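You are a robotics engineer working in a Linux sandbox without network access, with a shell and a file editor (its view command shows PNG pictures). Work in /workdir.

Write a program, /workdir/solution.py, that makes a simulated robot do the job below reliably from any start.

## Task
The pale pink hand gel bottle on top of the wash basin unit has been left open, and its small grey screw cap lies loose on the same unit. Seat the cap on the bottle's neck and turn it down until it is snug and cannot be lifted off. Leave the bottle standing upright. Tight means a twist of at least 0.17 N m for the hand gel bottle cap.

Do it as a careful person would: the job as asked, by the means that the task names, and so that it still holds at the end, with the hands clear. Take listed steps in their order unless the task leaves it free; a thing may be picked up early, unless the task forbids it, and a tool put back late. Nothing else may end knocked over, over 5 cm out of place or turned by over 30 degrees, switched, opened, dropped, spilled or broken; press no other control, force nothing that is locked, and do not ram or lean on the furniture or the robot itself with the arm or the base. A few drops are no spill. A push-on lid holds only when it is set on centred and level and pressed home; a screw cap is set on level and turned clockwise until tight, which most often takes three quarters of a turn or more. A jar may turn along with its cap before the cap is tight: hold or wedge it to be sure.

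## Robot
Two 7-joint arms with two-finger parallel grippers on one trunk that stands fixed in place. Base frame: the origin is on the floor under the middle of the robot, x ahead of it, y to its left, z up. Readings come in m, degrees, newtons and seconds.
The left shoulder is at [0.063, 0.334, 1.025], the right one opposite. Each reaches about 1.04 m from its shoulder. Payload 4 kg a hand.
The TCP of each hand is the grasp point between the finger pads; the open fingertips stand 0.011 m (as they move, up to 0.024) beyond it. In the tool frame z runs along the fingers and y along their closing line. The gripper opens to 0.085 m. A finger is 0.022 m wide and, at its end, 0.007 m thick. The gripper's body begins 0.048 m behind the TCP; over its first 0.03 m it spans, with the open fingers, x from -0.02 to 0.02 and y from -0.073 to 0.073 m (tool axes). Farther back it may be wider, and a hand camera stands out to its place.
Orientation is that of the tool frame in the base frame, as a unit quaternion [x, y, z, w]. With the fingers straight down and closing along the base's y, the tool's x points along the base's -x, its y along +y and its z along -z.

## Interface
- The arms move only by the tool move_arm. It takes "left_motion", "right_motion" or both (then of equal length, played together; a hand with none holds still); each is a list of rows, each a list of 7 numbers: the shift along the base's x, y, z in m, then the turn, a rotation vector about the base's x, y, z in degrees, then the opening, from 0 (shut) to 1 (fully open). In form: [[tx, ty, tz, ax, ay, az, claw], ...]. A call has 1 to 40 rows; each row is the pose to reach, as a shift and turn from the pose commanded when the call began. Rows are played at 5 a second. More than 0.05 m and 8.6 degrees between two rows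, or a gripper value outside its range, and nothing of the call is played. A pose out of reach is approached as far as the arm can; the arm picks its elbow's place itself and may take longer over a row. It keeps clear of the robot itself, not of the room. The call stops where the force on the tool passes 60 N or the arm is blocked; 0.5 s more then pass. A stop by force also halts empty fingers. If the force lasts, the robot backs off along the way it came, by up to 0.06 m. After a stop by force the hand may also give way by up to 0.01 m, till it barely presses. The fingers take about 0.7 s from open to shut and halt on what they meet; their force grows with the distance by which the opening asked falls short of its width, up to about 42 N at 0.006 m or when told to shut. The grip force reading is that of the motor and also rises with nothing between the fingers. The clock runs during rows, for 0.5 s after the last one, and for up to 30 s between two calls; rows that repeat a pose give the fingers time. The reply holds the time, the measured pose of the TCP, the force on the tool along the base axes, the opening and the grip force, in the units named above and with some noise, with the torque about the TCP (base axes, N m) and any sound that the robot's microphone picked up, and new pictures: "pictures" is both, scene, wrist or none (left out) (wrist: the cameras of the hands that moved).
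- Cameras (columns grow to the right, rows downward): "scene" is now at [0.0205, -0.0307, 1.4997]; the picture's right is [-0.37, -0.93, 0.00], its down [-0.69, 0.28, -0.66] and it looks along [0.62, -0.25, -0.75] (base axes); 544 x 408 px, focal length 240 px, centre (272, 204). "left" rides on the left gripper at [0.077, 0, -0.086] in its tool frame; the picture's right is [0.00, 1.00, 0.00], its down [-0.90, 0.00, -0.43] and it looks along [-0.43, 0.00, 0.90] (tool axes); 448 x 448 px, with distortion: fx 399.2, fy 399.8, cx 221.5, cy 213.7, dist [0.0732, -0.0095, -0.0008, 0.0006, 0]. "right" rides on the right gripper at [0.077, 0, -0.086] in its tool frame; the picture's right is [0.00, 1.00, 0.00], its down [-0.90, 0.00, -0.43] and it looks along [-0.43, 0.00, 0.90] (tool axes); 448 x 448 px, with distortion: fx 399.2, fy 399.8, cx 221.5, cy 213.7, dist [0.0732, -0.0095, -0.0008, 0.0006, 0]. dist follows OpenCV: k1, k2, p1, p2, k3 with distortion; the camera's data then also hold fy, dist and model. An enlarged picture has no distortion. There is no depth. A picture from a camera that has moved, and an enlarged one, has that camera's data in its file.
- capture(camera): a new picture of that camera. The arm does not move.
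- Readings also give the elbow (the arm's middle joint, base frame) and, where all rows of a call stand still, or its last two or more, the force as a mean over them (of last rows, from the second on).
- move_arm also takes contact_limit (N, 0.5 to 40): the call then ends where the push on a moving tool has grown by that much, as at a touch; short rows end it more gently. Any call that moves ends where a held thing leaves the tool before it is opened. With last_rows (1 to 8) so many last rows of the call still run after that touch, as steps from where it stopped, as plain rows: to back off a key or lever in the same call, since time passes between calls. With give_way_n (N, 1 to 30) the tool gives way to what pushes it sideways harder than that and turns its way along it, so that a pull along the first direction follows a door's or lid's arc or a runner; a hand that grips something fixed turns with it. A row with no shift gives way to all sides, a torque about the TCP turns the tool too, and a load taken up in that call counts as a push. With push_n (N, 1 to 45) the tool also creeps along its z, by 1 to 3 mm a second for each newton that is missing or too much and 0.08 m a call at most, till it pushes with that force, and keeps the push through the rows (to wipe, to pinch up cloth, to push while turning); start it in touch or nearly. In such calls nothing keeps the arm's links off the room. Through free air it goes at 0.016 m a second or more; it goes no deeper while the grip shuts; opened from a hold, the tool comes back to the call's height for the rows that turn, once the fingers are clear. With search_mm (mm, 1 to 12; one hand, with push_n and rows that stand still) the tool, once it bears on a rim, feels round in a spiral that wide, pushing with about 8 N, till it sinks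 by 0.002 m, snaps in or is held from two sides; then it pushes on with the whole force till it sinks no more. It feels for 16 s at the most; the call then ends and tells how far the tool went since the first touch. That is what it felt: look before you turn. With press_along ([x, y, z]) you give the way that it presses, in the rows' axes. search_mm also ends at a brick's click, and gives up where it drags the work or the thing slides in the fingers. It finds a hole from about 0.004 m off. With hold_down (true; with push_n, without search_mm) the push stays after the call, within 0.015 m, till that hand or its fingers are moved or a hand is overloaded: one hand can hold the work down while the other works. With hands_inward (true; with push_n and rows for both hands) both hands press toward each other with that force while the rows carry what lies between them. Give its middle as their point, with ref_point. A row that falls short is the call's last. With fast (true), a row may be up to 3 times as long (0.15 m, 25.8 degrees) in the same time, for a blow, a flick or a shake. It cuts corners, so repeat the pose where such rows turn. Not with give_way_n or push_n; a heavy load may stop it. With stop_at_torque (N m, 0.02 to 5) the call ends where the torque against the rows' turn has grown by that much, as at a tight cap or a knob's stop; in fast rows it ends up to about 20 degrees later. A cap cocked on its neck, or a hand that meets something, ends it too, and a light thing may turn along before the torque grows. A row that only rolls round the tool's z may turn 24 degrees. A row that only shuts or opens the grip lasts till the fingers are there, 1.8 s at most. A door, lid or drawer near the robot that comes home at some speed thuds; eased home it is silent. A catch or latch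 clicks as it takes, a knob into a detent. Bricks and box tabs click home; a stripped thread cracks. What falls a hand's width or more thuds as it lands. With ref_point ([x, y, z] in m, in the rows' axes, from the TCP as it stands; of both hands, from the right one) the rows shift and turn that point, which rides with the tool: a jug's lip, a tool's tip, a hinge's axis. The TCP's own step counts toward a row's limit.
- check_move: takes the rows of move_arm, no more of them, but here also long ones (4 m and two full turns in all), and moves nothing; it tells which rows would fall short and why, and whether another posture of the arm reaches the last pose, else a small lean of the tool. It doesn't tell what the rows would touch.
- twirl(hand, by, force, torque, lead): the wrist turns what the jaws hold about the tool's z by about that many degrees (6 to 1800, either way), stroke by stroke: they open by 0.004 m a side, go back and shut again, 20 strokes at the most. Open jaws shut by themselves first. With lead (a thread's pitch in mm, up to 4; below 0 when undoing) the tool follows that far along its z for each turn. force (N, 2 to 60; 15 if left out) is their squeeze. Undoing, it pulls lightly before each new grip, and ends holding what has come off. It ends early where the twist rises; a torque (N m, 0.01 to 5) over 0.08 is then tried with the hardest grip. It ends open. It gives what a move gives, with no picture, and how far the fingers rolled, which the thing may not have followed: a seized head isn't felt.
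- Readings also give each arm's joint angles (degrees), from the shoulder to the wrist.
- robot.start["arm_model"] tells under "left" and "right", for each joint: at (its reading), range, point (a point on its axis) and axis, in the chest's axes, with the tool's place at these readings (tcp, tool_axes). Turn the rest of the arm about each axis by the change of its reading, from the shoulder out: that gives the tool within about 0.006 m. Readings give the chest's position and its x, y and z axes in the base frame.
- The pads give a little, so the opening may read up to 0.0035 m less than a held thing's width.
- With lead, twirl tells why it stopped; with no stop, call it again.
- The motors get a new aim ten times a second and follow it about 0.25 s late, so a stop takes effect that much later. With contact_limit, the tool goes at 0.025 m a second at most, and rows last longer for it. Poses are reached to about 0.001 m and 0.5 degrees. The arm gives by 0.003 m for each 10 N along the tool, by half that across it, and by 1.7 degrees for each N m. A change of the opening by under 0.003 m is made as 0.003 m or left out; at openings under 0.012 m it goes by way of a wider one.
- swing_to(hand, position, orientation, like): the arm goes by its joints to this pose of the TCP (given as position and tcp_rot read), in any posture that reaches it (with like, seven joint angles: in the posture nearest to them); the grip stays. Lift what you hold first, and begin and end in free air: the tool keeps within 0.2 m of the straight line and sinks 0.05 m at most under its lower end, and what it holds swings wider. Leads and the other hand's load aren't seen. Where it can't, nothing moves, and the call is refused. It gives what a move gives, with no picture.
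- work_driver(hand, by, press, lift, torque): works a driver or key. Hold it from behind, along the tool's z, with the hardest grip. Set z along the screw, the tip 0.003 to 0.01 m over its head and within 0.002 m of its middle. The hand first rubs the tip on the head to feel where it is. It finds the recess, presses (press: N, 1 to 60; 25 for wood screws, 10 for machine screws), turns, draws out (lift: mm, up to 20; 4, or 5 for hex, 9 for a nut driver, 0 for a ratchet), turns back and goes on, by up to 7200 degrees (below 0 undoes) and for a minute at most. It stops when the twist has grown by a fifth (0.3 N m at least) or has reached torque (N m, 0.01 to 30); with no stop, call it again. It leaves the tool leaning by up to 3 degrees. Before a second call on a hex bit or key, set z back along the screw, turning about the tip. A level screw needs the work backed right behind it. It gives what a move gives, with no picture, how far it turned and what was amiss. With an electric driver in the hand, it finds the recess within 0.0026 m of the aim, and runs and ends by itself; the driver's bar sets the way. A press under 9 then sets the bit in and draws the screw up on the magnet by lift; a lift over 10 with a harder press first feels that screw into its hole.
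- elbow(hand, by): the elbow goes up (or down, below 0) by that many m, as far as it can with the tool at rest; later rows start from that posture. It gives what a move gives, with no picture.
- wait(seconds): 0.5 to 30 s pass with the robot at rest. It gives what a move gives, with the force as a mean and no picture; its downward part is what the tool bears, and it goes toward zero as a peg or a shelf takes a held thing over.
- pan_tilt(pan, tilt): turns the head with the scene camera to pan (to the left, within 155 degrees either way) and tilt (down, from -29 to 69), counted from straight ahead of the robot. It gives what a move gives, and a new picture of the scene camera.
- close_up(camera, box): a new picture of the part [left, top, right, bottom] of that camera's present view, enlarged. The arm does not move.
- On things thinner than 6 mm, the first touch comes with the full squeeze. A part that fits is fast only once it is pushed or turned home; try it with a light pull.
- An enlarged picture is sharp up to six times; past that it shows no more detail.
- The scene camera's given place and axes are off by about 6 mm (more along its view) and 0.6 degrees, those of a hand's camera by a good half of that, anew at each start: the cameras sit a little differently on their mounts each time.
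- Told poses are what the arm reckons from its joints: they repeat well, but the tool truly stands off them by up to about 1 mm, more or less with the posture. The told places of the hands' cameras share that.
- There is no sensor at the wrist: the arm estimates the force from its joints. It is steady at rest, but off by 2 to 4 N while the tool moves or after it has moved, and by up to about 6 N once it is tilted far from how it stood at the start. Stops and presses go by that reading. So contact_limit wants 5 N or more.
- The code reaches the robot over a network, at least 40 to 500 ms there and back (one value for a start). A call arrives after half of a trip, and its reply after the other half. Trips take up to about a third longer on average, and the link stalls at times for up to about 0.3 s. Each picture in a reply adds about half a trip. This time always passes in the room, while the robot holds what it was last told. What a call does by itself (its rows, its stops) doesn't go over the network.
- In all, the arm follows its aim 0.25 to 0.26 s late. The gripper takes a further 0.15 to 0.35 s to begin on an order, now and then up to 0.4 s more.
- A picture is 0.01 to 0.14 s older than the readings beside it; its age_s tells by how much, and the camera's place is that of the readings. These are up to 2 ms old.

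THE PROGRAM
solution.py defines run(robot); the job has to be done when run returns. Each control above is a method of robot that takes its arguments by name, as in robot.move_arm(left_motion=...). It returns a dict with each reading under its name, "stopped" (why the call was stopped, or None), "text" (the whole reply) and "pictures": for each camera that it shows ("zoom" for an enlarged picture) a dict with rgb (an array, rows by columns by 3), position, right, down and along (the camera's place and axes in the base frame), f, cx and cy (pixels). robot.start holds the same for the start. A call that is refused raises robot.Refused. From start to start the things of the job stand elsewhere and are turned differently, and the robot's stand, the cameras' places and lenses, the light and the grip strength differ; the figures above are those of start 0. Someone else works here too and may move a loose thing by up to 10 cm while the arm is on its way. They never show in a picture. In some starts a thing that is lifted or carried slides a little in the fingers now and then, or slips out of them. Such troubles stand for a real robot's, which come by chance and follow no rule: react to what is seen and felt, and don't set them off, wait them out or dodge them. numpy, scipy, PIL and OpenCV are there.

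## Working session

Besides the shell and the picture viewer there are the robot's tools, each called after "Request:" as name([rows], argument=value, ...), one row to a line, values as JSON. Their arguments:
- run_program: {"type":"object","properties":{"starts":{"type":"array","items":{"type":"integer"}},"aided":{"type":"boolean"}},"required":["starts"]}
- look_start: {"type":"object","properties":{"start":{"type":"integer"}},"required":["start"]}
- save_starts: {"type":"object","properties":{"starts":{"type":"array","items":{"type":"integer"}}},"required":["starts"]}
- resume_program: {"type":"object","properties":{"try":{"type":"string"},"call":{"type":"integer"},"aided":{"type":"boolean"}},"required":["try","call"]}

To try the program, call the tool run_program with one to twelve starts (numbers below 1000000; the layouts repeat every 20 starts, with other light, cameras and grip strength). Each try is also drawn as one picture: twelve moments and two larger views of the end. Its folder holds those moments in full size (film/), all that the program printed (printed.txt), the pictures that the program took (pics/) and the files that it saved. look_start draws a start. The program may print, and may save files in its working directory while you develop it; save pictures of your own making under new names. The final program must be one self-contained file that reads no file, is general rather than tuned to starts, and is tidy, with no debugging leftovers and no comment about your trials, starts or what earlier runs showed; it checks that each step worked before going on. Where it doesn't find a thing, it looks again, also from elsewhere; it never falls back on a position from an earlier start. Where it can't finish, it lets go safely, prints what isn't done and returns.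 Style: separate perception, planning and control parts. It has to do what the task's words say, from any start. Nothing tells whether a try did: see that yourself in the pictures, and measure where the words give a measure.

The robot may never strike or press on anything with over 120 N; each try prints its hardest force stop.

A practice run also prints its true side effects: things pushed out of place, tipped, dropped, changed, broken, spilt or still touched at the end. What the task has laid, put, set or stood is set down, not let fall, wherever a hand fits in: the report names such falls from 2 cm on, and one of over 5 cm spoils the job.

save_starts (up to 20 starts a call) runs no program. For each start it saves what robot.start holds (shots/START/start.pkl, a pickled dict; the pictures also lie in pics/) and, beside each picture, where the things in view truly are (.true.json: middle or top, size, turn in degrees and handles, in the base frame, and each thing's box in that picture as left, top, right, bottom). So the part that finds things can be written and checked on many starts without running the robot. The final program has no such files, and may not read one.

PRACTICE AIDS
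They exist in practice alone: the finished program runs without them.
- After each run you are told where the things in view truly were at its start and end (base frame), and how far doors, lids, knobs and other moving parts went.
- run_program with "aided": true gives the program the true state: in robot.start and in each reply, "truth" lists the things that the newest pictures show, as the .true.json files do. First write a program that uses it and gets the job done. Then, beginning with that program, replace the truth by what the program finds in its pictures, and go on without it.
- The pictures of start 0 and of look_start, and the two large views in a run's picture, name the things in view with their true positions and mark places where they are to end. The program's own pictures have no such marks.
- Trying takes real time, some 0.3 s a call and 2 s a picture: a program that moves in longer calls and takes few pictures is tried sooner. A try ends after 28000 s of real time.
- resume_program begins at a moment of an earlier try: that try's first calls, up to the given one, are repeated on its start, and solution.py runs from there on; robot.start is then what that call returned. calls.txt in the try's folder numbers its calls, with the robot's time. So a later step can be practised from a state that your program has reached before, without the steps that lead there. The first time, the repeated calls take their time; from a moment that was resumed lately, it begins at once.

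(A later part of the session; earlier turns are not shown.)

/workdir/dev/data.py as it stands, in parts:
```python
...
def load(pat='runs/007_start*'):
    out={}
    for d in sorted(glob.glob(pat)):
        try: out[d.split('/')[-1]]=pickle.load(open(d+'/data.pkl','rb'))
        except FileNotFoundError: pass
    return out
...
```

```bash
cd /workdir && ls runs/018_start215 runs/018_start215/pics | head -60; tail -22 runs/018_start215/calls.txt | cut -c1-260; cat runs/018_start215/printed.txt
```

```text
runs/018_start215:
calls.txt
film
film.png
pics
printed.txt
solution.py

runs/018_start215/pics:
000_left.json
000_left.png
000_right.json
000_right.png
000_scene.json
000_scene.png
003_right.json
003_right.png
010_left.json
010_left.png
013_right.json
013_right.png
015_right.json
015_right.png
018_right.json
018_right.png
020_right.json
020_right.png
030_left.json
030_left.png
032_left.json
032_left.png
035_left.json
035_left.png
038_left.json
038_left.png
044_left.json
044_left.png
048_left.json
048_left.png
051_right.json
051_right.png
054_left.json
054_left.png
056_left.json
056_left.png
059_left.json
059_left.png
062_right.json
062_right.png
071_right.json
071_right.png
073_left.json
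073_left.png
075_left.json
075_left.png
078_left.json
078_left.png
094_left.json
094_left.png
58 101.2 s capture
59 102.1 s move_arm
60 102.2 s capture
61 103.7 s move_arm
62 103.8 s capture
63 105.1 s move_arm
64 105.2 s capture
65 106.5 s move_arm
66 107.7 s move_arm
67 108.8 s move_arm
68 110.0 s move_arm
69 111.2 s move_arm
70 112.5 s move_arm
71 113.9 s move_arm
72 115.7 s move_arm
73 116.6 s move_arm
74 119.2 s move_arm
75 120.7 s move_arm
76 122.0 s move_arm
77 124.3 s move_arm
78 124.4 s capture
79 127.3 s move_arm
Done: the cap is tight on the upright bottle.
```

```bash
cd /workdir && cat > dev/ends.py <<'EOF'
import sys,glob,cv2,numpy as np
tiles=[]
for d in sorted(sum([glob.glob(g) for g in sys.argv[2:]],[])):
    f=sorted(glob.glob(d+'/pics/*_left.png'))[-1]
    im=cv2.imread(f)[0:380,124:324]
    im=cv2.resize(im,None,fx=0.72,fy=0.72,interpolation=cv2.INTER_AREA)
    cv2.putText(im,d.split('start')[-1],(2,14),0,0.5,(0,0,255),1)
    tiles.append(im)
while len(tiles)%10: tiles.append(tiles[0]*0)
cv2.imwrite(sys.argv[1],np.vstack([np.hstack(tiles[i:i+10]) for i in range(0,len(tiles),10)]))
EOF
python dev/ends.py dev/ends_a.png 'runs/017_*' 'runs/018_*'
```

```text
(no output)
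```

View /workdir/dev/ends_a.png

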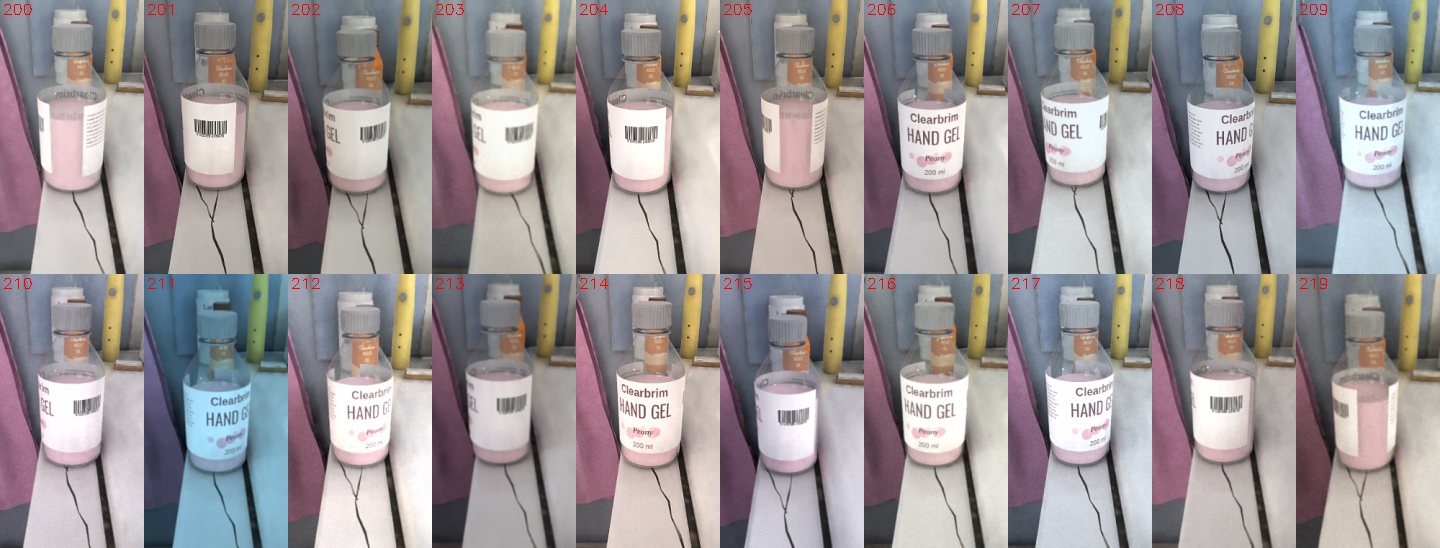

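Request:
run_program(starts=[48213,771904,305557,920468,16742,583131,664099,237816,859325,412670,99983,140221])

```text
start 48213: the program ran to its end; ended at 136 s after 76 calls; force stops 0; side effects: none; picture: runs/019_start48213/film.png
truly, at the start (base frame, m): hand gel bottle middle [0.672, 0.058, 0.894], turned -178.0 degrees; hand gel bottle cap middle [0.57, 0.045, 0.836], turned 180.0 degrees
truly, at the end (base frame, m): hand gel bottle middle [0.672, 0.058, 0.895], turned -178.0 degrees; hand gel bottle cap middle [0.672, 0.058, 0.957], turned -87.0 degrees; hot basin tap middle [0.85, -0.175, 0.945], turned to 0.0 degrees (shut 0.0, open 150.0); basin plug middle [0.665, -0.352, 0.73], turned 180.0 degrees; night oil bottle cap middle [0.915, 0.041, 0.936], turned -80.0 degrees; cold basin tap middle [0.85, -0.377, 0.945], turned to 0.0 degrees (shut 0.0, open 150.0); nail brush middle [0.925, -0.049, 0.841], turned -100.0 degrees; night oil bottle middle [0.915, 0.041, 0.884], turned -80.0 degrees; yellow toothbrush button middle [0.965, -0.018, 0.95], slid to -0.0 (shut 0.0, open 0.003); toothbrush beaker middle [0.965, -0.119, 0.881], turned -90.0 degrees; toothpaste tube middle [0.981, -0.131, 0.924], turned -90.0 degrees
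truly, parts that move: hot basin tap turns from 0 (shut) to 150 (open) degrees: 0 at the start, 0 to 0 on the way, 0 at the end; yellow toothbrush button slides from 0 (shut) to 3 (open) mm: -0 at the start, -0 to -0 on the way, -0 at the end; cold basin tap turns from 0 (shut) to 150 (open) degrees: 0 at the start, 0 to 0 on the way, 0 at the end
Done: the cap is tight on the upright bottle.

start 771904: the program ran to its end; ended at 121 s after 76 calls; force stops 0; side effects: none; picture: runs/019_start771904/film.png
truly, at the start (base frame, m): hand gel bottle middle [0.671, 0.001, 0.894], turned 160.0 degrees; hand gel bottle cap middle [0.57, -0.005, 0.836], turned 180.0 degrees
truly, at the end (base frame, m): hand gel bottle middle [0.671, 0.0, 0.895], turned 159.0 degrees; hand gel bottle cap middle [0.671, 0.0, 0.957], turned -90.0 degrees; hot basin tap middle [0.85, -0.225, 0.945], turned to 0.0 degrees (shut 0.0, open 150.0); night oil bottle cap middle [0.915, -0.009, 0.936], turned -80.0 degrees; basin plug middle [0.665, -0.402, 0.73], turned 180.0 degrees; cold basin tap middle [0.85, -0.427, 0.945], turned to 0.0 degrees (shut 0.0, open 150.0); nail brush middle [0.925, -0.099, 0.841], turned -100.0 degrees; night oil bottle middle [0.915, -0.009, 0.884], turned -80.0 degrees; yellow toothbrush button middle [0.965, -0.068, 0.95], slid to -0.0 (shut 0.0, open 0.003); toothbrush beaker middle [0.965, -0.169, 0.881], turned -90.0 degrees; toothpaste tube middle [0.981, -0.181, 0.924], turned -90.0 degrees; electric toothbrush middle [0.98, -0.074, 0.96], turned -110.0 degrees; face wash tube middle [0.975, -0.337, 0.917], turned -110.0 degrees; cleansing water bottle cap middle [1.0, 0.006, 1.007], turned -80.0 degrees
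truly, parts that move: hot basin tap turns from 0 (shut) to 150 (open) degrees: 0 at the start, 0 to 0 on the way, 0 at the end; washing machine start button slides from 0 (shut) to 2 (open) mm: -0 at the start, -0 to -0 on the way, -0 at the end; yellow toothbrush button slides from 0 (shut) to 3 (open) mm: -0 at the start, -0 to -0 on the way, -0 at the end; cold basin tap turns from 0 (shut) to 150 (open) degrees: 0 at the start, 0 to 0 on the way, 0 at the end
Done: the cap is tight on the upright bottle.

start 305557: the program ran to its end; ended at 46 s after 38 calls; force stops 0; side effects: none; picture: runs/019_start305557/film.png
truly, at the start (base frame, m): hand gel bottle middle [0.621, 0.002, 0.894], turned -55.0 degrees; hand gel bottle cap middle [0.52, -0.005, 0.836], turned 180.0 degrees; hot basin tap middle [0.8, -0.225, 0.945], turned to 0.0 degrees (shut 0.0, open 150.0)
truly, at the end (base frame, m): hand gel bottle middle [0.621, 0.002, 0.894], turned -55.0 degrees; hand gel bottle cap middle [0.52, -0.005, 0.836], turned 180.0 degrees; hot basin tap middle [0.8, -0.225, 0.945], turned to 0.0 degrees (shut 0.0, open 150.0); night oil bottle cap middle [0.865, -0.009, 0.936], turned -80.0 degrees
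truly, parts that move: hot basin tap turns from 0 (shut) to 150 (open) degrees: 0 at the start, 0 to 0 on the way, 0 at the end; washing machine start button slides from 0 (shut) to 2 (open) mm: -0 at the start, -0 to -0 on the way, -0 at the end
Setback: the right hand does not reach [0.53 0.02 1.08].
Setback: the right hand does not reach [0.53 0.02 1.08].
Setback: the right hand does not reach [0.53 0.02 1.08].
Setback: the right hand does not reach [0.53 0.02 1.08].
Setback: the right hand does not reach [0.53 0.02 1.08].
Not done: the cap is not on the bottle.

start 920468: the program ran to its end; ended at 160 s after 81 calls; force stops 0; side effects: none; picture: runs/019_start920468/film.png
truly, at the start (base frame, m): hand gel bottle middle [0.667, 0.053, 0.894], turned -53.0 degrees; hand gel bottle cap middle [0.52, 0.045, 0.836], turned 180.0 degrees
truly, at the end (base frame, m): hand gel bottle middle [0.666, 0.052, 0.895], turned -52.0 degrees; hand gel bottle cap middle [0.666, 0.052, 0.957], turned -90.0 degrees; hot basin tap middle [0.8, -0.175, 0.945], turned to 0.0 degrees (shut 0.0, open 150.0); night oil bottle cap middle [0.865, 0.041, 0.936], turned -80.0 degrees; nail brush middle [0.875, -0.049, 0.841], turned -100.0 degrees; cold basin tap middle [0.8, -0.377, 0.945], turned to 0.0 degrees (shut 0.0, open 150.0); night oil bottle middle [0.865, 0.041, 0.884], turned -80.0 degrees; basin plug middle [0.615, -0.352, 0.73], turned 180.0 degrees; yellow toothbrush button middle [0.915, -0.018, 0.95], slid to -0.0 (shut 0.0, open 0.003); toothbrush beaker middle [0.915, -0.119, 0.881], turned -90.0 degrees; toothpaste tube middle [0.931, -0.131, 0.924], turned -90.0 degrees; electric toothbrush middle [0.93, -0.024, 0.96],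 turned -110.0 degrees; face wash tube middle [0.925, -0.287, 0.917], turned -110.0 degrees; cleansing water bottle cap middle [0.95, 0.056, 1.007], turned -80.0 degrees; cleansing water bottle middle [0.95, 0.056, 0.92], turned -80.0 degrees
truly, parts that move: hot basin tap turns from 0 (shut) to 150 (open) degrees: 0 at the start, 0 to 0 on the way, 0 at the end; yellow toothbrush button slides from 0 (shut) to 3 (open) mm: -0 at the start, -0 to -0 on the way, -0 at the end; cold basin tap turns from 0 (shut) to 150 (open) degrees: 0 at the start, 0 to 0 on the way, 0 at the end
Done: the cap is tight on the upright bottle.

start 16742: the program ran to its end; ended at 134 s after 81 calls; force stops 0; side effects: none; picture: runs/019_start16742/film.png
truly, at the start (base frame, m): hand gel bottle middle [0.722, 0.008, 0.894], turned -167.0 degrees; hand gel bottle cap middle [0.57, -0.005, 0.836], turned 180.0 degrees
truly, at the end (base frame, m): hand gel bottle middle [0.717, 0.008, 0.895], turned -172.0 degrees; hand gel bottle cap middle [0.717, 0.008, 0.957], turned -94.0 degrees; hot basin tap middle [0.85, -0.225, 0.945], turned to 0.0 degrees (shut 0.0, open 150.0); night oil bottle cap middle [0.915, -0.009, 0.936], turned -80.0 degrees; basin plug middle [0.665, -0.402, 0.73], turned 180.0 degrees; nail brush middle [0.925, -0.099, 0.841], turned -100.0 degrees; night oil bottle middle [0.915, -0.009, 0.884], turned -80.0 degrees; cold basin tap middle [0.85, -0.427, 0.945], turned to 0.0 degrees (shut 0.0, open 150.0); yellow toothbrush button middle [0.965, -0.068, 0.95], slid to -0.0 (shut 0.0, open 0.003); toothbrush beaker middle [0.965, -0.169, 0.881], turned -90.0 degrees; toothpaste tube middle [0.981, -0.181, 0.924],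 turned -90.0 degrees; electric toothbrush middle [0.98, -0.074, 0.96], turned -110.0 degrees; face wash tube middle [0.975, -0.337, 0.917], turned -110.0 degrees
truly, parts that move: hot basin tap turns from 0 (shut) to 150 (open) degrees: 0 at the start, 0 to 0 on the way, 0 at the end; washing machine start button slides from 0 (shut) to 2 (open) mm: -0 at the start, -0 to -0 on the way, -0 at the end; yellow toothbrush button slides from 0 (shut) to 3 (open) mm: -0 at the start, -0 to -0 on the way, -0 at the end; cold basin tap turns from 0 (shut) to 150 (open) degrees: 0 at the start, 0 to 0 on the way, 0 at the end
Done: the cap is tight on the upright bottle.

start 583131: the program ran to its end; ended at 112 s after 67 calls; force stops 0; side effects: none; picture: runs/019_start583131/film.png
truly, at the start (base frame, m): hand gel bottle middle [0.624, -0.048, 0.894], turned -58.0 degrees; hand gel bottle cap middle [0.52, -0.055, 0.836], turned 180.0 degrees
truly, at the end (base frame, m): hand gel bottle middle [0.625, -0.047, 0.895], turned -62.0 degrees; hand gel bottle cap middle [0.625, -0.047, 0.957], turned -93.0 degrees; hot basin tap middle [0.8, -0.275, 0.945], turned to 0.0 degrees (shut 0.0, open 150.0); night oil bottle cap middle [0.865, -0.059, 0.936], turned -80.0 degrees; nail brush middle [0.875, -0.149, 0.841], turned -100.0 degrees; night oil bottle middle [0.865, -0.059, 0.884], turned -80.0 degrees; yellow toothbrush button middle [0.915, -0.118, 0.95], slid to -0.0 (shut 0.0, open 0.003); cold basin tap middle [0.8, -0.477, 0.945], turned to 0.0 degrees (shut 0.0, open 150.0); toothbrush beaker middle [0.915, -0.219, 0.881], turned -90.0 degrees; toothpaste tube middle [0.931, -0.231, 0.924], turned -90.0 degrees;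 electric toothbrush middle [0.93, -0.124, 0.96], turned -110.0 degrees; basin plug middle [0.615, -0.452, 0.73], turned 180.0 degrees; face wash tube middle [0.925, -0.387, 0.917], turned -110.0 degrees; cleansing water bottle cap middle [0.95, -0.044, 1.007], turned -80.0 degrees; cleansing water bottle middle [0.95, -0.044, 0.92], turned -80.0 degrees; toothbrush middle [0.905, -0.507, 0.918], turned -90.0 degrees
truly, parts that move: hot basin tap turns from 0 (shut) to 150 (open) degrees: 0 at the start, 0 to 0 on the way, 0 at the end; washing machine start button slides from 0 (shut) to 2 (open) mm: -0 at the start, -0 to -0 on the way, -0 at the end; yellow toothbrush button slides from 0 (shut) to 3 (open) mm: -0 at the start, -0 to -0 on the way, -0 at the end; cold basin tap turns from 0 (shut) to 150 (open) degrees: 0 at the start, 0 to 0 on the way, 0 at the end
Done: the cap is tight on the upright bottle.

start 664099: the program ran to its end; ended at 157 s after 78 calls; force stops 0; side effects: none; picture: runs/019_start664099/film.png
truly, at the start (base frame, m): hand gel bottle middle [0.717, 0.051, 0.894], turned 105.0 degrees; hand gel bottle cap middle [0.57, 0.045, 0.836], turned 180.0 degrees
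truly, at the end (base frame, m): hand gel bottle middle [0.716, 0.052, 0.895], turned 105.0 degrees; hand gel bottle cap middle [0.716, 0.052, 0.957], turned -90.0 degrees; hot basin tap middle [0.85, -0.175, 0.945], turned to 0.0 degrees (shut 0.0, open 150.0); basin plug middle [0.665, -0.352, 0.73], turned 180.0 degrees; night oil bottle cap middle [0.915, 0.041, 0.936], turned -80.0 degrees; cold basin tap middle [0.85, -0.377, 0.945], turned to 0.0 degrees (shut 0.0, open 150.0); nail brush middle [0.925, -0.049, 0.841], turned -100.0 degrees; night oil bottle middle [0.915, 0.041, 0.884], turned -80.0 degrees; yellow toothbrush button middle [0.965, -0.018, 0.95], slid to -0.0 (shut 0.0, open 0.003); toothbrush beaker middle [0.965, -0.119, 0.881], turned -90.0 degrees; toothpaste tube middle [0.981, -0.131, 0.924], turned -90.0 degrees; electric toothbrush middle [0.98, -0.024, 0.96], turned -110.0 degrees
truly, parts that move: hot basin tap turns from 0 (shut) to 150 (open) degrees: 0 at the start, 0 to 0 on the way, 0 at the end; yellow toothbrush button slides from 0 (shut) to 3 (open) mm: -0 at the start, -0 to -0 on the way, -0 at the end; cold basin tap turns from 0 (shut) to 150 (open) degrees: 0 at the start, 0 to 0 on the way, 0 at the end
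Done: the cap is tight on the upright bottle.

start 237816: the program ran to its end; ended at 149 s after 78 calls; force stops 0; side effects: none; picture: runs/019_start237816/film.png
truly, at the start (base frame, m): hand gel bottle middle [0.623, 0.054, 0.894], turned -100.0 degrees; hand gel bottle cap middle [0.52, 0.045, 0.836], turned 180.0 degrees
truly, at the end (base frame, m): hand gel bottle middle [0.625, 0.054, 0.895], turned -99.0 degrees; hand gel bottle cap middle [0.625, 0.054, 0.957], turned -90.0 degrees; hot basin tap middle [0.8, -0.175, 0.945], turned to 0.0 degrees (shut 0.0, open 150.0); night oil bottle cap middle [0.865, 0.041, 0.936], turned -80.0 degrees; nail brush middle [0.875, -0.049, 0.841], turned -100.0 degrees; night oil bottle middle [0.865, 0.041, 0.884], turned -80.0 degrees; cold basin tap middle [0.8, -0.377, 0.945], turned to 0.0 degrees (shut 0.0, open 150.0); basin plug middle [0.615, -0.352, 0.73], turned 180.0 degrees; yellow toothbrush button middle [0.915, -0.018, 0.95], slid to -0.0 (shut 0.0, open 0.003); toothbrush beaker middle [0.915, -0.119, 0.881], turned -90.0 degrees; toothpaste tube middle [0.931, -0.131, 0.924], turned -90.0 degrees; electric toothbrush middle [0.93, -0.024, 0.96], turned -110.0 degrees; face wash tube middle [0.925, -0.287, 0.917], turned -110.0 degrees; cleansing water bottle cap middle [0.95, 0.056, 1.007], turned -80.0 degrees; cleansing water bottle middle [0.95, 0.056, 0.92], turned -80.0 degrees
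truly, parts that move: hot basin tap turns from 0 (shut) to 150 (open) degrees: 0 at the start, 0 to 0 on the way, 0 at the end; washing machine start button slides from 0 (shut) to 2 (open) mm: -0 at the start, -0 to -0 on the way, -0 at the end; yellow toothbrush button slides from 0 (shut) to 3 (open) mm: -0 at the start, -0 to -0 on the way, -0 at the end; cold basin tap turns from 0 (shut) to 150 (open) degrees: 0 at the start, 0 to 0 on the way, 0 at the end
Done: the cap is tight on the upright bottle.

start 859325: the program ran to its end; ended at 126 s after 78 calls; force stops 0; side effects: none; picture: runs/019_start859325/film.png
truly, at the start (base frame, m): hand gel bottle middle [0.638, 0.002, 0.894], turned 92.0 degrees; hand gel bottle cap middle [0.52, -0.005, 0.836], turned 180.0 degrees; hot basin tap middle [0.8, -0.225, 0.945], turned to 0.0 degrees (shut 0.0, open 150.0)
truly, at the end (base frame, m): hand gel bottle middle [0.638, 0.002, 0.895], turned 92.0 degrees; hand gel bottle cap middle [0.638, 0.002, 0.957], turned -90.0 degrees; hot basin tap middle [0.8, -0.225, 0.945], turned to 0.0 degrees (shut 0.0, open 150.0); night oil bottle cap middle [0.865, -0.009, 0.936], turned -80.0 degrees; nail brush middle [0.875, -0.099, 0.841], turned -100.0 degrees; night oil bottle middle [0.865, -0.009, 0.884], turned -80.0 degrees; yellow toothbrush button middle [0.915, -0.068, 0.95], slid to -0.0 (shut 0.0, open 0.003); cold basin tap middle [0.8, -0.427, 0.945], turned to 0.0 degrees (shut 0.0, open 150.0); toothbrush beaker middle [0.915, -0.169, 0.881], turned -90.0 degrees; toothpaste tube middle [0.931, -0.181, 0.924], turned -90.0 degrees; electric toothbrush middle [0.93, -0.074, 0.96], turned -110.0 degrees; basin plug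 middle [0.615, -0.402, 0.73], turned 180.0 degrees; cleansing water bottle cap middle [0.95, 0.006, 1.007], turned -80.0 degrees; face wash tube middle [0.925, -0.337, 0.917], turned -110.0 degrees; cleansing water bottle middle [0.95, 0.006, 0.92], turned -80.0 degrees
truly, parts that move: hot basin tap turns from 0 (shut) to 150 (open) degrees: 0 at the start, 0 to 0 on the way, 0 at the end; washing machine start button slides from 0 (shut) to 2 (open) mm: -0 at the start, -0 to -0 on the way, -0 at the end; yellow toothbrush button slides from 0 (shut) to 3 (open) mm: -0 at the start, -0 to -0 on the way, -0 at the end; cold basin tap turns from 0 (shut) to 150 (open) degrees: 0 at the start, 0 to 0 on the way, 0 at the end
Done: the cap is tight on the upright bottle.

start 412670: the program ran to its end; ended at 123 s after 77 calls; force stops 0; side effects: none; picture: runs/019_start412670/film.png
truly, at the start (base frame, m): hand gel bottle middle [0.632, 0.049, 0.894], turned -170.0 degrees; hand gel bottle cap middle [0.52, 0.045, 0.836], turned 180.0 degrees; washing machine start button middle [0.414, 0.458, 0.76], slid to -0.0 (shut 0.0, open 0.002)
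truly, at the end (base frame, m): hand gel bottle middle [0.632, 0.048, 0.895], turned -171.0 degrees; hand gel bottle cap middle [0.632, 0.048, 0.957], turned -90.0 degrees; hot basin tap middle [0.8, -0.175, 0.945], turned to 0.0 degrees (shut 0.0, open 150.0); night oil bottle cap middle [0.865, 0.041, 0.936], turned -80.0 degrees; nail brush middle [0.875, -0.049, 0.841], turned -100.0 degrees; cold basin tap middle [0.8, -0.377, 0.945], turned to 0.0 degrees (shut 0.0, open 150.0); night oil bottle middle [0.865, 0.041, 0.884], turned -80.0 degrees; basin plug middle [0.615, -0.352, 0.73], turned 180.0 degrees; yellow toothbrush button middle [0.915, -0.018, 0.95], slid to -0.0 (shut 0.0, open 0.003); toothbrush beaker middle [0.915, -0.119, 0.881], turned -90.0 degrees; toothpaste tube middle [0.931, -0.131, 0.924], turned -90.0 degrees; electric toothbrush middle [0.93, -0.024, 0.96], turned -110.0 degrees; face wash tube middle [0.925, -0.287, 0.917], turned -110.0 degrees; cleansing water bottle cap middle [0.95, 0.056, 1.007], turned -80.0 degrees; cleansing water bottle middle [0.95, 0.056, 0.92], turned -80.0 degrees
truly, parts that move: washing machine start button slides from 0 (shut) to 2 (open) mm: -0 at the start, -0 to -0 on the way, -0 at the end; hot basin tap turns from 0 (shut) to 150 (open) degrees: 0 at the start, 0 to 0 on the way, 0 at the end; yellow toothbrush button slides from 0 (shut) to 3 (open) mm: -0 at the start, -0 to -0 on the way, -0 at the end; cold basin tap turns from 0 (shut) to 150 (open) degrees: 0 at the start, 0 to 0 on the way, 0 at the end
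Done: the cap is tight on the upright bottle.

start 99983: the program ran to its end; ended at 144 s after 79 calls; force stops 0; side effects: none; picture: runs/019_start99983/film.png
truly, at the start (base frame, m): hand gel bottle middle [0.605, 0.058, 0.894], turned -172.0 degrees; hand gel bottle cap middle [0.52, 0.045, 0.836], turned 180.0 degrees; washing machine start button middle [0.414, 0.458, 0.76], slid to -0.0 (shut 0.0, open 0.002)
truly, at the end (base frame, m): hand gel bottle middle [0.605, 0.058, 0.895], turned -172.0 degrees; hand gel bottle cap middle [0.605, 0.058, 0.957], turned -89.0 degrees; hot basin tap middle [0.8, -0.175, 0.945], turned to 0.0 degrees (shut 0.0, open 150.0); night oil bottle cap middle [0.865, 0.041, 0.936], turned -80.0 degrees; nail brush middle [0.875, -0.049, 0.841], turned -100.0 degrees; night oil bottle middle [0.865, 0.041, 0.884], turned -80.0 degrees; cold basin tap middle [0.8, -0.377, 0.945], turned to 0.0 degrees (shut 0.0, open 150.0); basin plug middle [0.615, -0.352, 0.73], turned 180.0 degrees; yellow toothbrush button middle [0.915, -0.018, 0.95], slid to -0.0 (shut 0.0, open 0.003); toothbrush beaker middle [0.915, -0.119, 0.881], turned -90.0 degrees; toothpaste tube middle [0.931, -0.131, 0.924], turned -90.0 degrees; electric toothbrush middle [0.93, -0.024, 0.96], turned -110.0 degrees; cleansing water bottle cap middle [0.95, 0.056, 1.007], turned -80.0 degrees; face wash tube middle [0.925, -0.287, 0.917], turned -110.0 degrees; cleansing water bottle middle [0.95, 0.056, 0.92], turned -80.0 degrees
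truly, parts that move: washing machine start button slides from 0 (shut) to 2 (open) mm: -0 at the start, -0 to -0 on the way, -0 at the end; hot basin tap turns from 0 (shut) to 150 (open) degrees: 0 at the start, 0 to 0 on the way, 0 at the end; yellow toothbrush button slides from 0 (shut) to 3 (open) mm: -0 at the start, -0 to -0 on the way, -0 at the end; cold basin tap turns from 0 (shut) to 150 (open) degrees: 0 at the start, 0 to 0 on the way, 0 at the end
Done: the cap is tight on the upright bottle.

start 140221: the program ran to its end; ended at 138 s after 77 calls; force stops 0; side effects: none; picture: runs/019_start140221/film.png
truly, at the start (base frame, m): hand gel bottle middle [0.669, 0.052, 0.894], turned 152.0 degrees; hand gel bottle cap middle [0.52, 0.045, 0.836], turned -180.0 degrees; washing machine start button middle [0.414, 0.458, 0.76], slid to -0.0 (shut 0.0, open 0.002)
truly, at the end (base frame, m): hand gel bottle middle [0.67, 0.052, 0.895], turned 151.0 degrees; hand gel bottle cap middle [0.67, 0.052, 0.957], turned -90.0 degrees; hot basin tap middle [0.8, -0.175, 0.945], turned to 0.0 degrees (shut 0.0, open 150.0); night oil bottle cap middle [0.865, 0.042, 0.936], turned -80.0 degrees; nail brush middle [0.875, -0.049, 0.841], turned -100.0 degrees; cold basin tap middle [0.8, -0.377, 0.945], turned to 0.0 degrees (shut 0.0, open 150.0); night oil bottle middle [0.865, 0.042, 0.884], turned -80.0 degrees; basin plug middle [0.615, -0.352, 0.73], turned -180.0 degrees; yellow toothbrush button middle [0.915, -0.018, 0.95], slid to -0.0 (shut 0.0, open 0.003); toothbrush beaker middle [0.915, -0.118, 0.881], turned -90.0 degrees; toothpaste tube middle [0.931, -0.13, 0.924], turned -90.0 degrees; electric toothbrush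 middle [0.93, -0.023, 0.96], turned -110.0 degrees; face wash tube middle [0.925, -0.287, 0.917], turned -110.0 degrees; cleansing water bottle cap middle [0.95, 0.056, 1.007], turned -80.0 degrees; cleansing water bottle middle [0.95, 0.056, 0.92], turned -80.0 degrees
truly, parts that move: washing machine start button slides from 0 (shut) to 2 (open) mm: -0 at the start, -0 to -0 on the way, -0 at the end; hot basin tap turns from 0 (shut) to 150 (open) degrees: 0 at the start, 0 to 0 on the way, 0 at the end; yellow toothbrush button slides from 0 (shut) to 3 (open) mm: -0 at the start, -0 to -0 on the way, -0 at the end; cold basin tap turns from 0 (shut) to 150 (open) degrees: 0 at the start, 0 to 0 on the way, 0 at the end
Done: the cap is tight on the upright bottle.
```

View /workdir/runs/019_start305557/film.png

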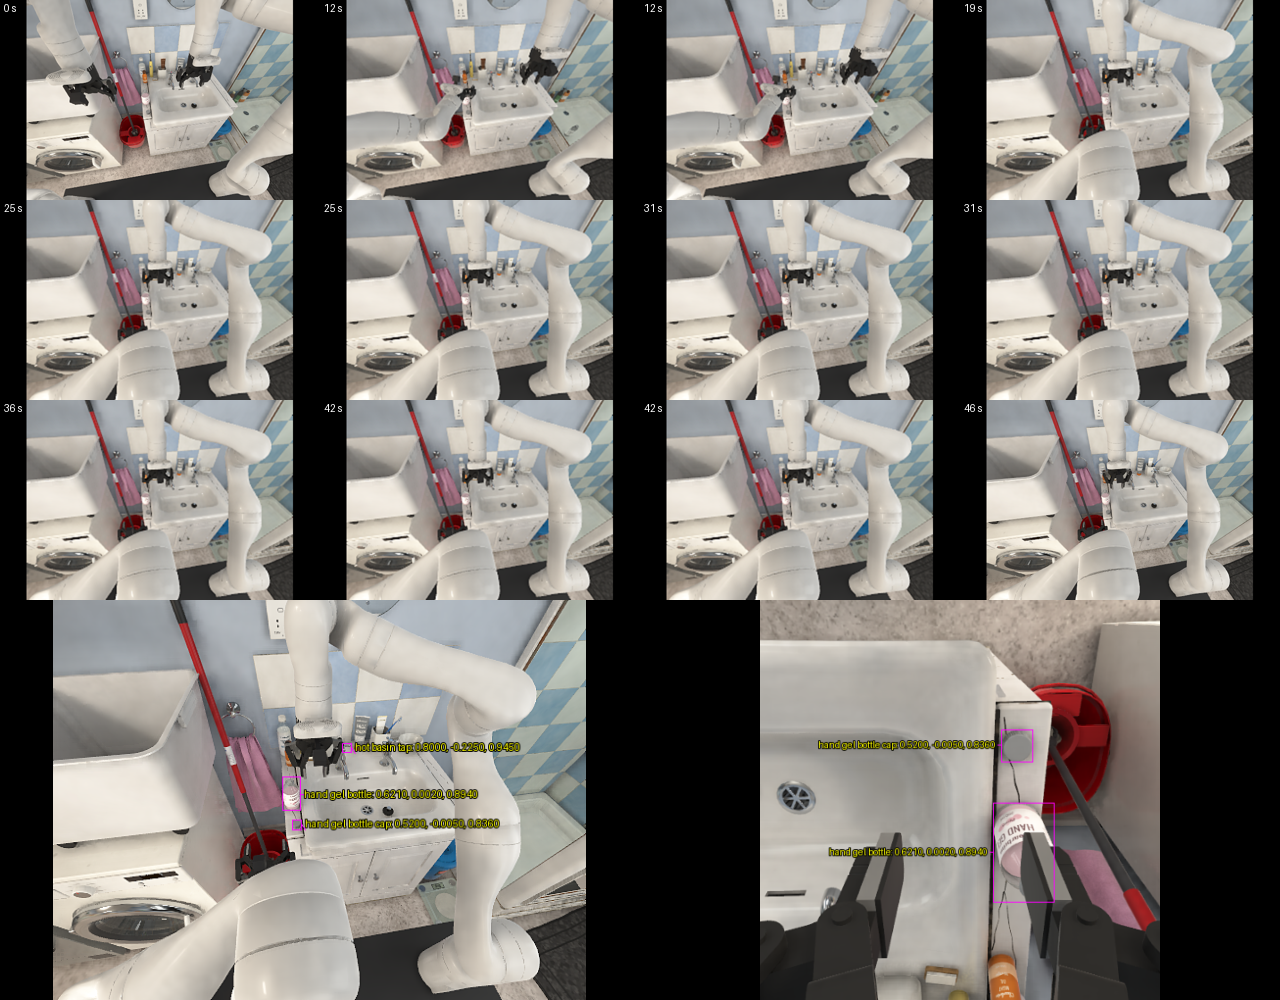

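```bash
cd /workdir && cat runs/019_start305557/calls.txt; ls runs/019_start305557/pics; cat dev/harness.py
```

```text
1 1.2 s move_arm
2 2.8 s move_arm
3 2.9 s capture
4 4.3 s swing_to
5 12.3 s swing_to
6 14.2 s move_arm
7 15.8 s move_arm
8 15.8 s capture
9 18.7 s move_arm
10 18.8 s capture
11 19.7 s move_arm
12 20.5 s move_arm
13 22.1 s move_arm
14 23.7 s move_arm
15 24.9 s move_arm
16 25.1 s capture
17 25.9 s move_arm
18 26.7 s move_arm
19 28.3 s move_arm
20 29.3 s move_arm
21 30.6 s move_arm
22 30.7 s capture
23 31.6 s move_arm
24 32.4 s move_arm
25 34.0 s move_arm
26 35.0 s move_arm
27 36.3 s move_arm
28 36.4 s capture
29 37.3 s move_arm
30 38.1 s move_arm
31 39.7 s move_arm
32 40.7 s move_arm
33 42.0 s move_arm
34 42.1 s capture
35 43.0 s move_arm
36 43.8 s move_arm
37 45.4 s move_arm
38 46.4 s move_arm
000_left.json
000_left.png
000_right.json
000_right.png
000_scene.json
000_scene.png
003_right.json
003_right.png
009_left.json
009_left.png
012_right.json
012_right.png
019_right.json
019_right.png
026_right.json
026_right.png
033_right.json
033_right.png
040_right.json
040_right.png


# ---- development harness ----
import pickle, sys, time
_run, _fit = run, fit_outline
def run(robot):
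    LOG=open('log.txt','w'); DATA=[]; S={}; last={}
    def who():
        f=sys._getframe(2); names=[]
        while f:
            if isinstance(f.f_locals.get('self'),Job): names.append(f.f_code.co_name)
            f=f.f_back
        return '/'.join(n for n in names[::-1] if n!='attempt')
    class Spy:
        start=robot.start; Refused=robot.Refused; n=0
        def __getattr__(self,name):
            def call(**kw):
                r=getattr(robot,name)(**kw); Spy.n+=1; tag=who()
                for t in r.get('truth') or []:
                    if 'hand gel' in t['name']: S['cap' if 'cap' in t['name'] else 'bottle']=t
                if 'right_position' in r:
                    last.update({k:v for k,v in r.items() if k.startswith(('left_','right_'))})
                    h='left' if 'left_motion' in kw or kw.get('hand')=='left' else 'right'
                    ex=[l for l in r['text'].split('\n') if not l.startswith(('t:','left_','right_','chest','head','stopped')) and 'joints allow' not in l]
                    tr=' '.join(f"{k[0]}{v['centre']}y{v['yaw']:.0f}t{v['tilt']}" for k,v in S.items())
                    print(f"{Spy.n} t{r['t']:.0f} {tag} {name[:5]} {h[0]}{r[h+'_position']} F{r[h+'_contact_force']} T{r['right_ft_torque'][2]},{r['left_ft_torque'][2]} w{r[h+'_width']} j7={r[h+'_joint angles'][6]:.0f} {tr}",(r['stopped'] or '')[:70],ex or '',file=LOG)
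                for cam,p in r['pictures'].items(): DATA.append(dict(n=Spy.n,tag=tag,cam=cam,pic=p,truth=dict(S),state=dict(last)))
                return r
            return call
    def fit(views,outline_from,places,step,least_score):
        p=_fit(views,outline_from,places,step,0)
        if p is None: return p
        s=np.mean([edge_scores(v,outline_from,p[None],1e-4)[0] for v in views])
        print(f"   fit {sys._getframe(1).f_code.co_name} {np.round(p,4).tolist()} {s:.2f}{'' if s>=least_score else ' REJECTED'}",file=LOG)
        return p if s>=least_score else None
    globals()['fit_outline']=fit
    try: _run(Spy())
    finally:
        LOG.close(); pickle.dump(DATA,open('data.pkl','wb'))
```

```bash
cd /workdir && cp dev/main.py dev/main_v3.py && cat dev/main.py dev/harness.py > solution.py && sed -i "s/ex=\[l for l in r\['text'\].split('\\\\n') if not l.startswith(('t:','left_','right_','chest','head','stopped')) and 'joints allow' not in l\]/ex=[l for l in r['text'].split('\\\\n') if not l.startswith(('t:','left_','right_','chest','head','stopped'))]+[r[h+'_joint angles'],r[h+'_elbow']]/" solution.py && grep -n "ex=" solution.py
```

```text
847:                    ex=[l for l in r['text'].split('\n') if not l.startswith(('t:','left_','right_','chest','head','stopped'))]+[r[h+'_joint angles'],r[h+'_elbow']]
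```

Request:
run_program(starts=[305557], aided=true)

```text
start 305557: the program ran to its end; ended at 46 s after 38 calls; force stops 0; side effects: none; picture: runs/020_start305557/film.png
truly, at the start (base frame, m): hand gel bottle middle [0.621, 0.002, 0.894], turned -55.0 degrees; hand gel bottle cap middle [0.52, -0.005, 0.836], turned 180.0 degrees; hot basin tap middle [0.8, -0.225, 0.945], turned to 0.0 degrees (shut 0.0, open 150.0)
truly, at the end (base frame, m): hand gel bottle middle [0.621, 0.002, 0.894], turned -55.0 degrees; hand gel bottle cap middle [0.52, -0.005, 0.836], turned 180.0 degrees; hot basin tap middle [0.8, -0.225, 0.945], turned to 0.0 degrees (shut 0.0, open 150.0); night oil bottle cap middle [0.865, -0.009, 0.936], turned -80.0 degrees
truly, parts that move: hot basin tap turns from 0 (shut) to 150 (open) degrees: 0 at the start, 0 to 0 on the way, 0 at the end; washing machine start button slides from 0 (shut) to 2 (open) mm: -0 at the start, -0 to -0 on the way, -0 at the end
Setback: the right hand does not reach [0.53 0.02 1.08].
Setback: the right hand does not reach [0.53 0.02 1.08].
Setback: the right hand does not reach [0.53 0.02 1.08].
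Setback: the right hand does not reach [0.53 0.02 1.08].
Setback: the right hand does not reach [0.53 0.02 1.08].
Not done: the cap is not on the bottle.
```

Request:
save_starts(starts=[305557])

```text
shots/305557: start.pkl, pics/000_scene.true.json, pics/000_right.true.json, pics/000_left.true.json
```

```bash
cd /workdir && head -18 runs/020_start305557/log.txt | cut -c1-700; python - <<'EOF'
import pickle,glob,numpy as np
np.set_printoptions(precision=3,suppress=True,linewidth=200)
s=pickle.load(open('shots/305557/start.pkl','rb'))
print(s['text'][:1200])
print(s['pictures']['scene']['position'])
EOF
```

```text
1 t1 get_ready move_ r[0.3999, -0.3003, 1.1801] F[1.2, 1.1, -0.2] T0.19,0.09 w0.0852 j7=149 b[0.621, 0.002, 0.894]y-55t0 c[0.52, -0.005, 0.836]y180t0  ["right joints allow a turn about the tool's z of: [350.0, -50.0]", [116.7, -22.6, 81.0, 79.5, 22.8, 102.8, 149.1], [0.1399, -0.4641, 1.416]]
2 t3 get_ready move_ r[0.4, -0.3002, 1.1798] F[0.8, 1.3, -0.5] T0.19,0.07 w0.0511 j7=149 b[0.621, 0.002, 0.894]y-55t0 c[0.52, -0.005, 0.836]y180t0  ["right joints allow a turn about the tool's z of: [350.0, -50.0]", [116.9, -22.6, 81.2, 79.5, 22.9, 102.8, 149.1], [0.1399, -0.4641, 1.416]]
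   fit find_camera_place [-0.0023, 0.0015, 0.0049] 0.89
4 t4 get_ready swing l[0.3604, 0.0992, 1.1794] F[-0.8, 0.4, -0.1] T0.18,0.09 w0.0852 j7=142 b[0.621, 0.002, 0.894]y-55t0 c[0.52, -0.005, 0.836]y180t0  [[37.0, 9.6, -0.7, 71.5, 0.4, 99.2, 142.4], [0.1191, 0.2921, 1.4401]]
5 t12 get_ready swing l[0.5, 0.0001, 1.0999] F[0.0, -3.0, 2.1] T0.15,0.22 w0.0852 j7=22 b[0.621, 0.002, 0.894]y-55t0 c[0.52, -0.005, 0.836]y180t0  [[59.6, 12.2, 7.7, 132.5, -42.4, -45.2, 22.5], [0.1101, 0.255, 1.4361]]
6 t14 get_ready move_ l[0.3702, 0.0797, 0.9598] F[0.1, -2.2, 0.1] T0.11,0.01 w0.0852 j7=-15 b[0.621, 0.002, 0.894]y-55t0 c[0.52, -0.005, 0.836]y180t0  ["left joints allow a turn about the tool's z of: [190.0, -160.0]", [85.5, 52.1, -5.2, 143.2, -88.5, -90.4, -14.9], [0.0911, -0.0001, 1.284]]
7 t16 get_ready move_ l[0.3702, 0.0797, 0.9599] F[0.1, -2.1, 0.1] T0.11,-0.03 w0.0511 j7=-15 b[0.621, 0.002, 0.894]y-55t0 c[0.52, -0.005, 0.836]y180t0  ["left joints allow a turn about the tool's z of: [190.0, -160.0]", [85.5, 52.0, -5.2, 143.1, -88.6, -90.4, -14.7], [0.0911, -0.0001, 1.284]]
   fit find_camera_place [0.0059, 0.0002, -0.0016] 0.89
9 t19 pick_cap/survey move_ r[0.4707, -0.0698, 1.1206] F[-1.0, 0.3, 0.4] T-0.02,0.02 w0.0852 j7=116 b[0.621, 0.002, 0.894]y-55t0 c[0.52, -0.005, 0.836]y180t0  ["right joints allow a turn about the tool's z of: [290.0, -60.0]", [175.6, -42.8, 95.0, 63.0, 44.7, 106.6, 116.5], [0.341, -0.3392, 1.338]]
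11 t20 pick_cap/survey move_ r[0.4706, -0.0701, 1.1203] F[-1.1, 0.5, 0.4] T0.0,-0.01 w0.0852 j7=117 b[0.621, 0.002, 0.894]y-55t0 c[0.52, -0.005, 0.836]y180t0  ['right hand out of reach, approached as far as the arm can: row 1 (row 1: joint 1 at its end (1 is at the shoulder); short by 0.039 m and 0.0 degrees)', "right joints allow a turn about the tool's z of: [290.0, -60.0]", [175.5, -42.8, 95.0, 63.1, 44.6, 106.5, 116.6], [0.3409, -0.3399, 1.338]]
12 t20 pick_cap/survey move_ r[0.4706, -0.0701, 1.1203] F[-1.0, 0.5, 0.4] T0.0,-0.04 w0.0852 j7=117 b[0.621, 0.002, 0.894]y-55t0 c[0.52, -0.005, 0.836]y180t0  ['right hand out of reach, approached as far as the arm can: row 1 (row 1: joint 1 at its end (1 is at the shoulder); short by 0.037 m and 0.0 degrees)', "right joints allow a turn about the tool's z of: [290.0, -60.0]", [175.5, -42.8, 95.0, 63.1, 44.6, 106.5, 116.6], [0.3409, -0.3399, 1.338]]
13 t22 let_go/withdraw_right move_ r[0.4717, -0.0702, 1.1204] F[-0.8, 0.6, 0.6] T0.02,0.01 w0.0451 j7=117 b[0.621, 0.002, 0.894]y-55t0 c[0.52, -0.005, 0.836]y180t0  ["right joints allow a turn about the tool's z of: [290.0, -60.0]", [175.6, -42.8, 95.1, 62.9, 44.7, 106.6, 116.8], [0.342, -0.3392, 1.3379]]
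14 t24 let_go/release_bottle move_ l[0.3701, 0.0799, 0.9599] F[0.3, -1.8, 0.0] T0.02,0.01 w0.0852 j7=-15 b[0.621, 0.002, 0.894]y-55t0 c[0.52, -0.005, 0.836]y180t0  ["left joints allow a turn about the tool's z of: [190.0, -160.0]", [85.5, 52.0, -5.2, 143.1, -88.6, -90.4, -14.8], [0.0911, -0.0001, 1.284]]
15 t25 pick_cap/survey move_ r[0.4695, -0.0694, 1.1194] F[0.3, -0.5, 1.2] T0.03,-0.02 w0.0852 j7=116 b[0.621, 0.002, 0.894]y-55t0 c[0.52, -0.005, 0.836]y180t0  ["right joints allow a turn about the tool's z of: [290.0, -60.0]", [174.9, -42.5, 94.6, 64.3, 44.6, 105.6, 116.2], [0.34, -0.3419, 1.3392]]
17 t26 pick_cap/survey move_ r[0.4729, -0.0671, 1.1182] F[-0.7, -0.6, 0.7] T0.09,-0.04 w0.0852 j7=116 b[0.621, 0.002, 0.894]y-55t0 c[0.52, -0.005, 0.836]y180t0  ['right hand out of reach, approached as far as the arm can: row 1 (row 1: joint 1 at its end (1 is at the shoulder); short by 0.034 m and 0.0 degrees)', "right joints allow a turn about the tool's z of: [290.0, -60.0]", [175.1, -42.8, 94.8, 63.9, 44.8, 105.2, 115.9], [0.341, -0.3422, 1.3381]]
18 t27 pick_cap/survey move_ r[0.4739, -0.0661, 1.1181] F[-0.6, 0.6, 0.6] T0.06,0.0 w0.0852 j7=116 b[0.621, 0.002, 0.894]y-55t0 c[0.52, -0.005, 0.836]y180t0  ['right hand out of reach, approached as far as the arm can: row 1 (row 1: joint 1 at its end (1 is at the shoulder); short by 0.036 m and 1.0 degrees)', "right joints allow a turn about the tool's z of: [290.0, -60.0]", [175.3, -42.9, 94.9, 63.6, 44.9, 105.3, 116.0], [0.342, -0.3412, 1.337]]
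19 t28 let_go/withdraw_right move_ r[0.4739, -0.0662, 1.118] F[-0.3, 0.8, 0.5] T0.06,-0.01 w0.0451 j7=116 b[0.621, 0.002, 0.894]y-55t0 c[0.52, -0.005, 0.836]y180t0  ["right joints allow a turn about the tool's z of: [290.0, -60.0]", [175.3, -42.9, 94.9, 63.6, 44.9, 105.3, 116.0], [0.342, -0.3412, 1.337]]
20 t29 let_go/release_bottle move_ l[0.3701, 0.0799, 0.9599] F[0.1, -1.6, 0.0] T0.06,-0.02 w0.0852 j7=-15 b[0.621, 0.002, 0.894]y-55t0 c[0.52, -0.005, 0.836]y180t0  ["left joints allow a turn about the tool's z of: [190.0, -160.0]", [85.5, 52.0, -5.2, 143.1, -88.6, -90.4, -14.8], [0.0911, -0.0001, 1.284]]
t: 0.0
left_position: [0.3388, 0.1645, 1.1863]
left_tcp_rot: [-0.004, 1.0, -0.002, -0.001]
left_contact_force: [0.0, 0.0, 0.0]
left_ft_torque: [0.0, 0.0, 0.0]
left_width: 0.0852
left_gripper_force: 0.1
left_joint angles: [32.8, 1.8, 2.7, 78.9, -0.3, 99.3, 149.3]
left_elbow: [0.0739, 0.327, 1.4451]
right_position: [0.4063, -0.2148, 1.1583]
right_tcp_rot: [-0.001, 1.0, 0.001, 0.001]
right_contact_force: [0.0, 0.0, 0.0]
right_ft_torque: [0.0, 0.0, 0.0]
right_width: 0.0852
right_gripper_force: 0.2
right_joint angles: [136.4, -21.6, 91.7, 80.1, 21.9, 98.4, 139.0]
right_elbow: [0.176, -0.424, 1.418]
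chest position: [0.0, 0.0, 1.0246]
chest axes: [[1.0, -0.0004, 0.0], [0.0004, 1.0, 0.0], [0.0, 0.0, 1.0]]
head pan, tilt: [-8.7, 48.1]
[ 0.026 -0.013  1.5  ]
```

Request:
save_starts(starts=[500001,510022,520043,530064,540085,550106,560127,570148,580169,590190,600211,610232,620253,630274,640295,650316,660337,670358,680379,690400])

```text
shots/500001: start.pkl, pics/000_scene.true.json, pics/000_right.true.json, pics/000_left.true.json
shots/510022: start.pkl, pics/000_scene.true.json, pics/000_right.true.json, pics/000_left.true.json
shots/520043: start.pkl, pics/000_scene.true.json, pics/000_right.true.json, pics/000_left.true.json
shots/530064: start.pkl, pics/000_scene.true.json, pics/000_right.true.json, pics/000_left.true.json
shots/540085: start.pkl, pics/000_scene.true.json, pics/000_right.true.json, pics/000_left.true.json
shots/550106: start.pkl, pics/000_scene.true.json, pics/000_right.true.json, pics/000_left.true.json
shots/560127: start.pkl, pics/000_scene.true.json, pics/000_right.true.json, pics/000_left.true.json
shots/570148: start.pkl, pics/000_scene.true.json, pics/000_right.true.json, pics/000_left.true.json
shots/580169: start.pkl, pics/000_scene.true.json, pics/000_right.true.json, pics/000_left.true.json
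shots/590190: start.pkl, pics/000_scene.true.json, pics/000_right.true.json, pics/000_left.true.json
shots/600211: start.pkl, pics/000_scene.true.json, pics/000_right.true.json, pics/000_left.true.json
shots/610232: start.pkl, pics/000_scene.true.json, pics/000_right.true.json, pics/000_left.true.json
shots/620253: start.pkl, pics/000_scene.true.json, pics/000_right.true.json, pics/000_left.true.json
shots/630274: start.pkl, pics/000_scene.true.json, pics/000_right.true.json, pics/000_left.true.json
shots/640295: start.pkl, pics/000_scene.true.json, pics/000_right.true.json, pics/000_left.true.json
shots/650316: start.pkl, pics/000_scene.true.json, pics/000_right.true.json, pics/000_left.true.json
shots/660337: start.pkl, pics/000_scene.true.json, pics/000_right.true.json, pics/000_left.true.json
shots/670358: start.pkl, pics/000_scene.true.json, pics/000_right.true.json, pics/000_left.true.json
shots/680379: start.pkl, pics/000_scene.true.json, pics/000_right.true.json, pics/000_left.true.json
shots/690400: start.pkl, pics/000_scene.true.json, pics/000_right.true.json, pics/000_left.true.json
```

Request:
save_starts(starts=[700017,701037,702057,703077,704097,705117,706138,707159,708171,709182,710193,711204,712215,713226,714237,715248,716259,717270,718281,719292])

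```text
shots/700017: start.pkl, pics/000_scene.true.json, pics/000_right.true.json, pics/000_left.true.json
shots/701037: start.pkl, pics/000_scene.true.json, pics/000_right.true.json, pics/000_left.true.json
shots/702057: start.pkl, pics/000_scene.true.json, pics/000_right.true.json, pics/000_left.true.json
shots/703077: start.pkl, pics/000_scene.true.json, pics/000_right.true.json, pics/000_left.true.json
shots/704097: start.pkl, pics/000_scene.true.json, pics/000_right.true.json, pics/000_left.true.json
shots/705117: start.pkl, pics/000_scene.true.json, pics/000_right.true.json, pics/000_left.true.json
shots/706138: start.pkl, pics/000_scene.true.json, pics/000_right.true.json, pics/000_left.true.json
shots/707159: start.pkl, pics/000_scene.true.json, pics/000_right.true.json, pics/000_left.true.json
shots/708171: start.pkl, pics/000_scene.true.json, pics/000_right.true.json, pics/000_left.true.json
shots/709182: start.pkl, pics/000_scene.true.json, pics/000_right.true.json, pics/000_left.true.json
shots/710193: start.pkl, pics/000_scene.true.json, pics/000_right.true.json, pics/000_left.true.json
shots/711204: start.pkl, pics/000_scene.true.json, pics/000_right.true.json, pics/000_left.true.json
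shots/712215: start.pkl, pics/000_scene.true.json, pics/000_right.true.json, pics/000_left.true.json
shots/713226: start.pkl, pics/000_scene.true.json, pics/000_right.true.json, pics/000_left.true.json
shots/714237: start.pkl, pics/000_scene.true.json, pics/000_right.true.json, pics/000_left.true.json
shots/715248: start.pkl, pics/000_scene.true.json, pics/000_right.true.json, pics/000_left.true.json
shots/716259: start.pkl, pics/000_scene.true.json, pics/000_right.true.json, pics/000_left.true.json
shots/717270: start.pkl, pics/000_scene.true.json, pics/000_right.true.json, pics/000_left.true.json
shots/718281: start.pkl, pics/000_scene.true.json, pics/000_right.true.json, pics/000_left.true.json
shots/719292: start.pkl, pics/000_scene.true.json, pics/000_right.true.json, pics/000_left.true.json
```

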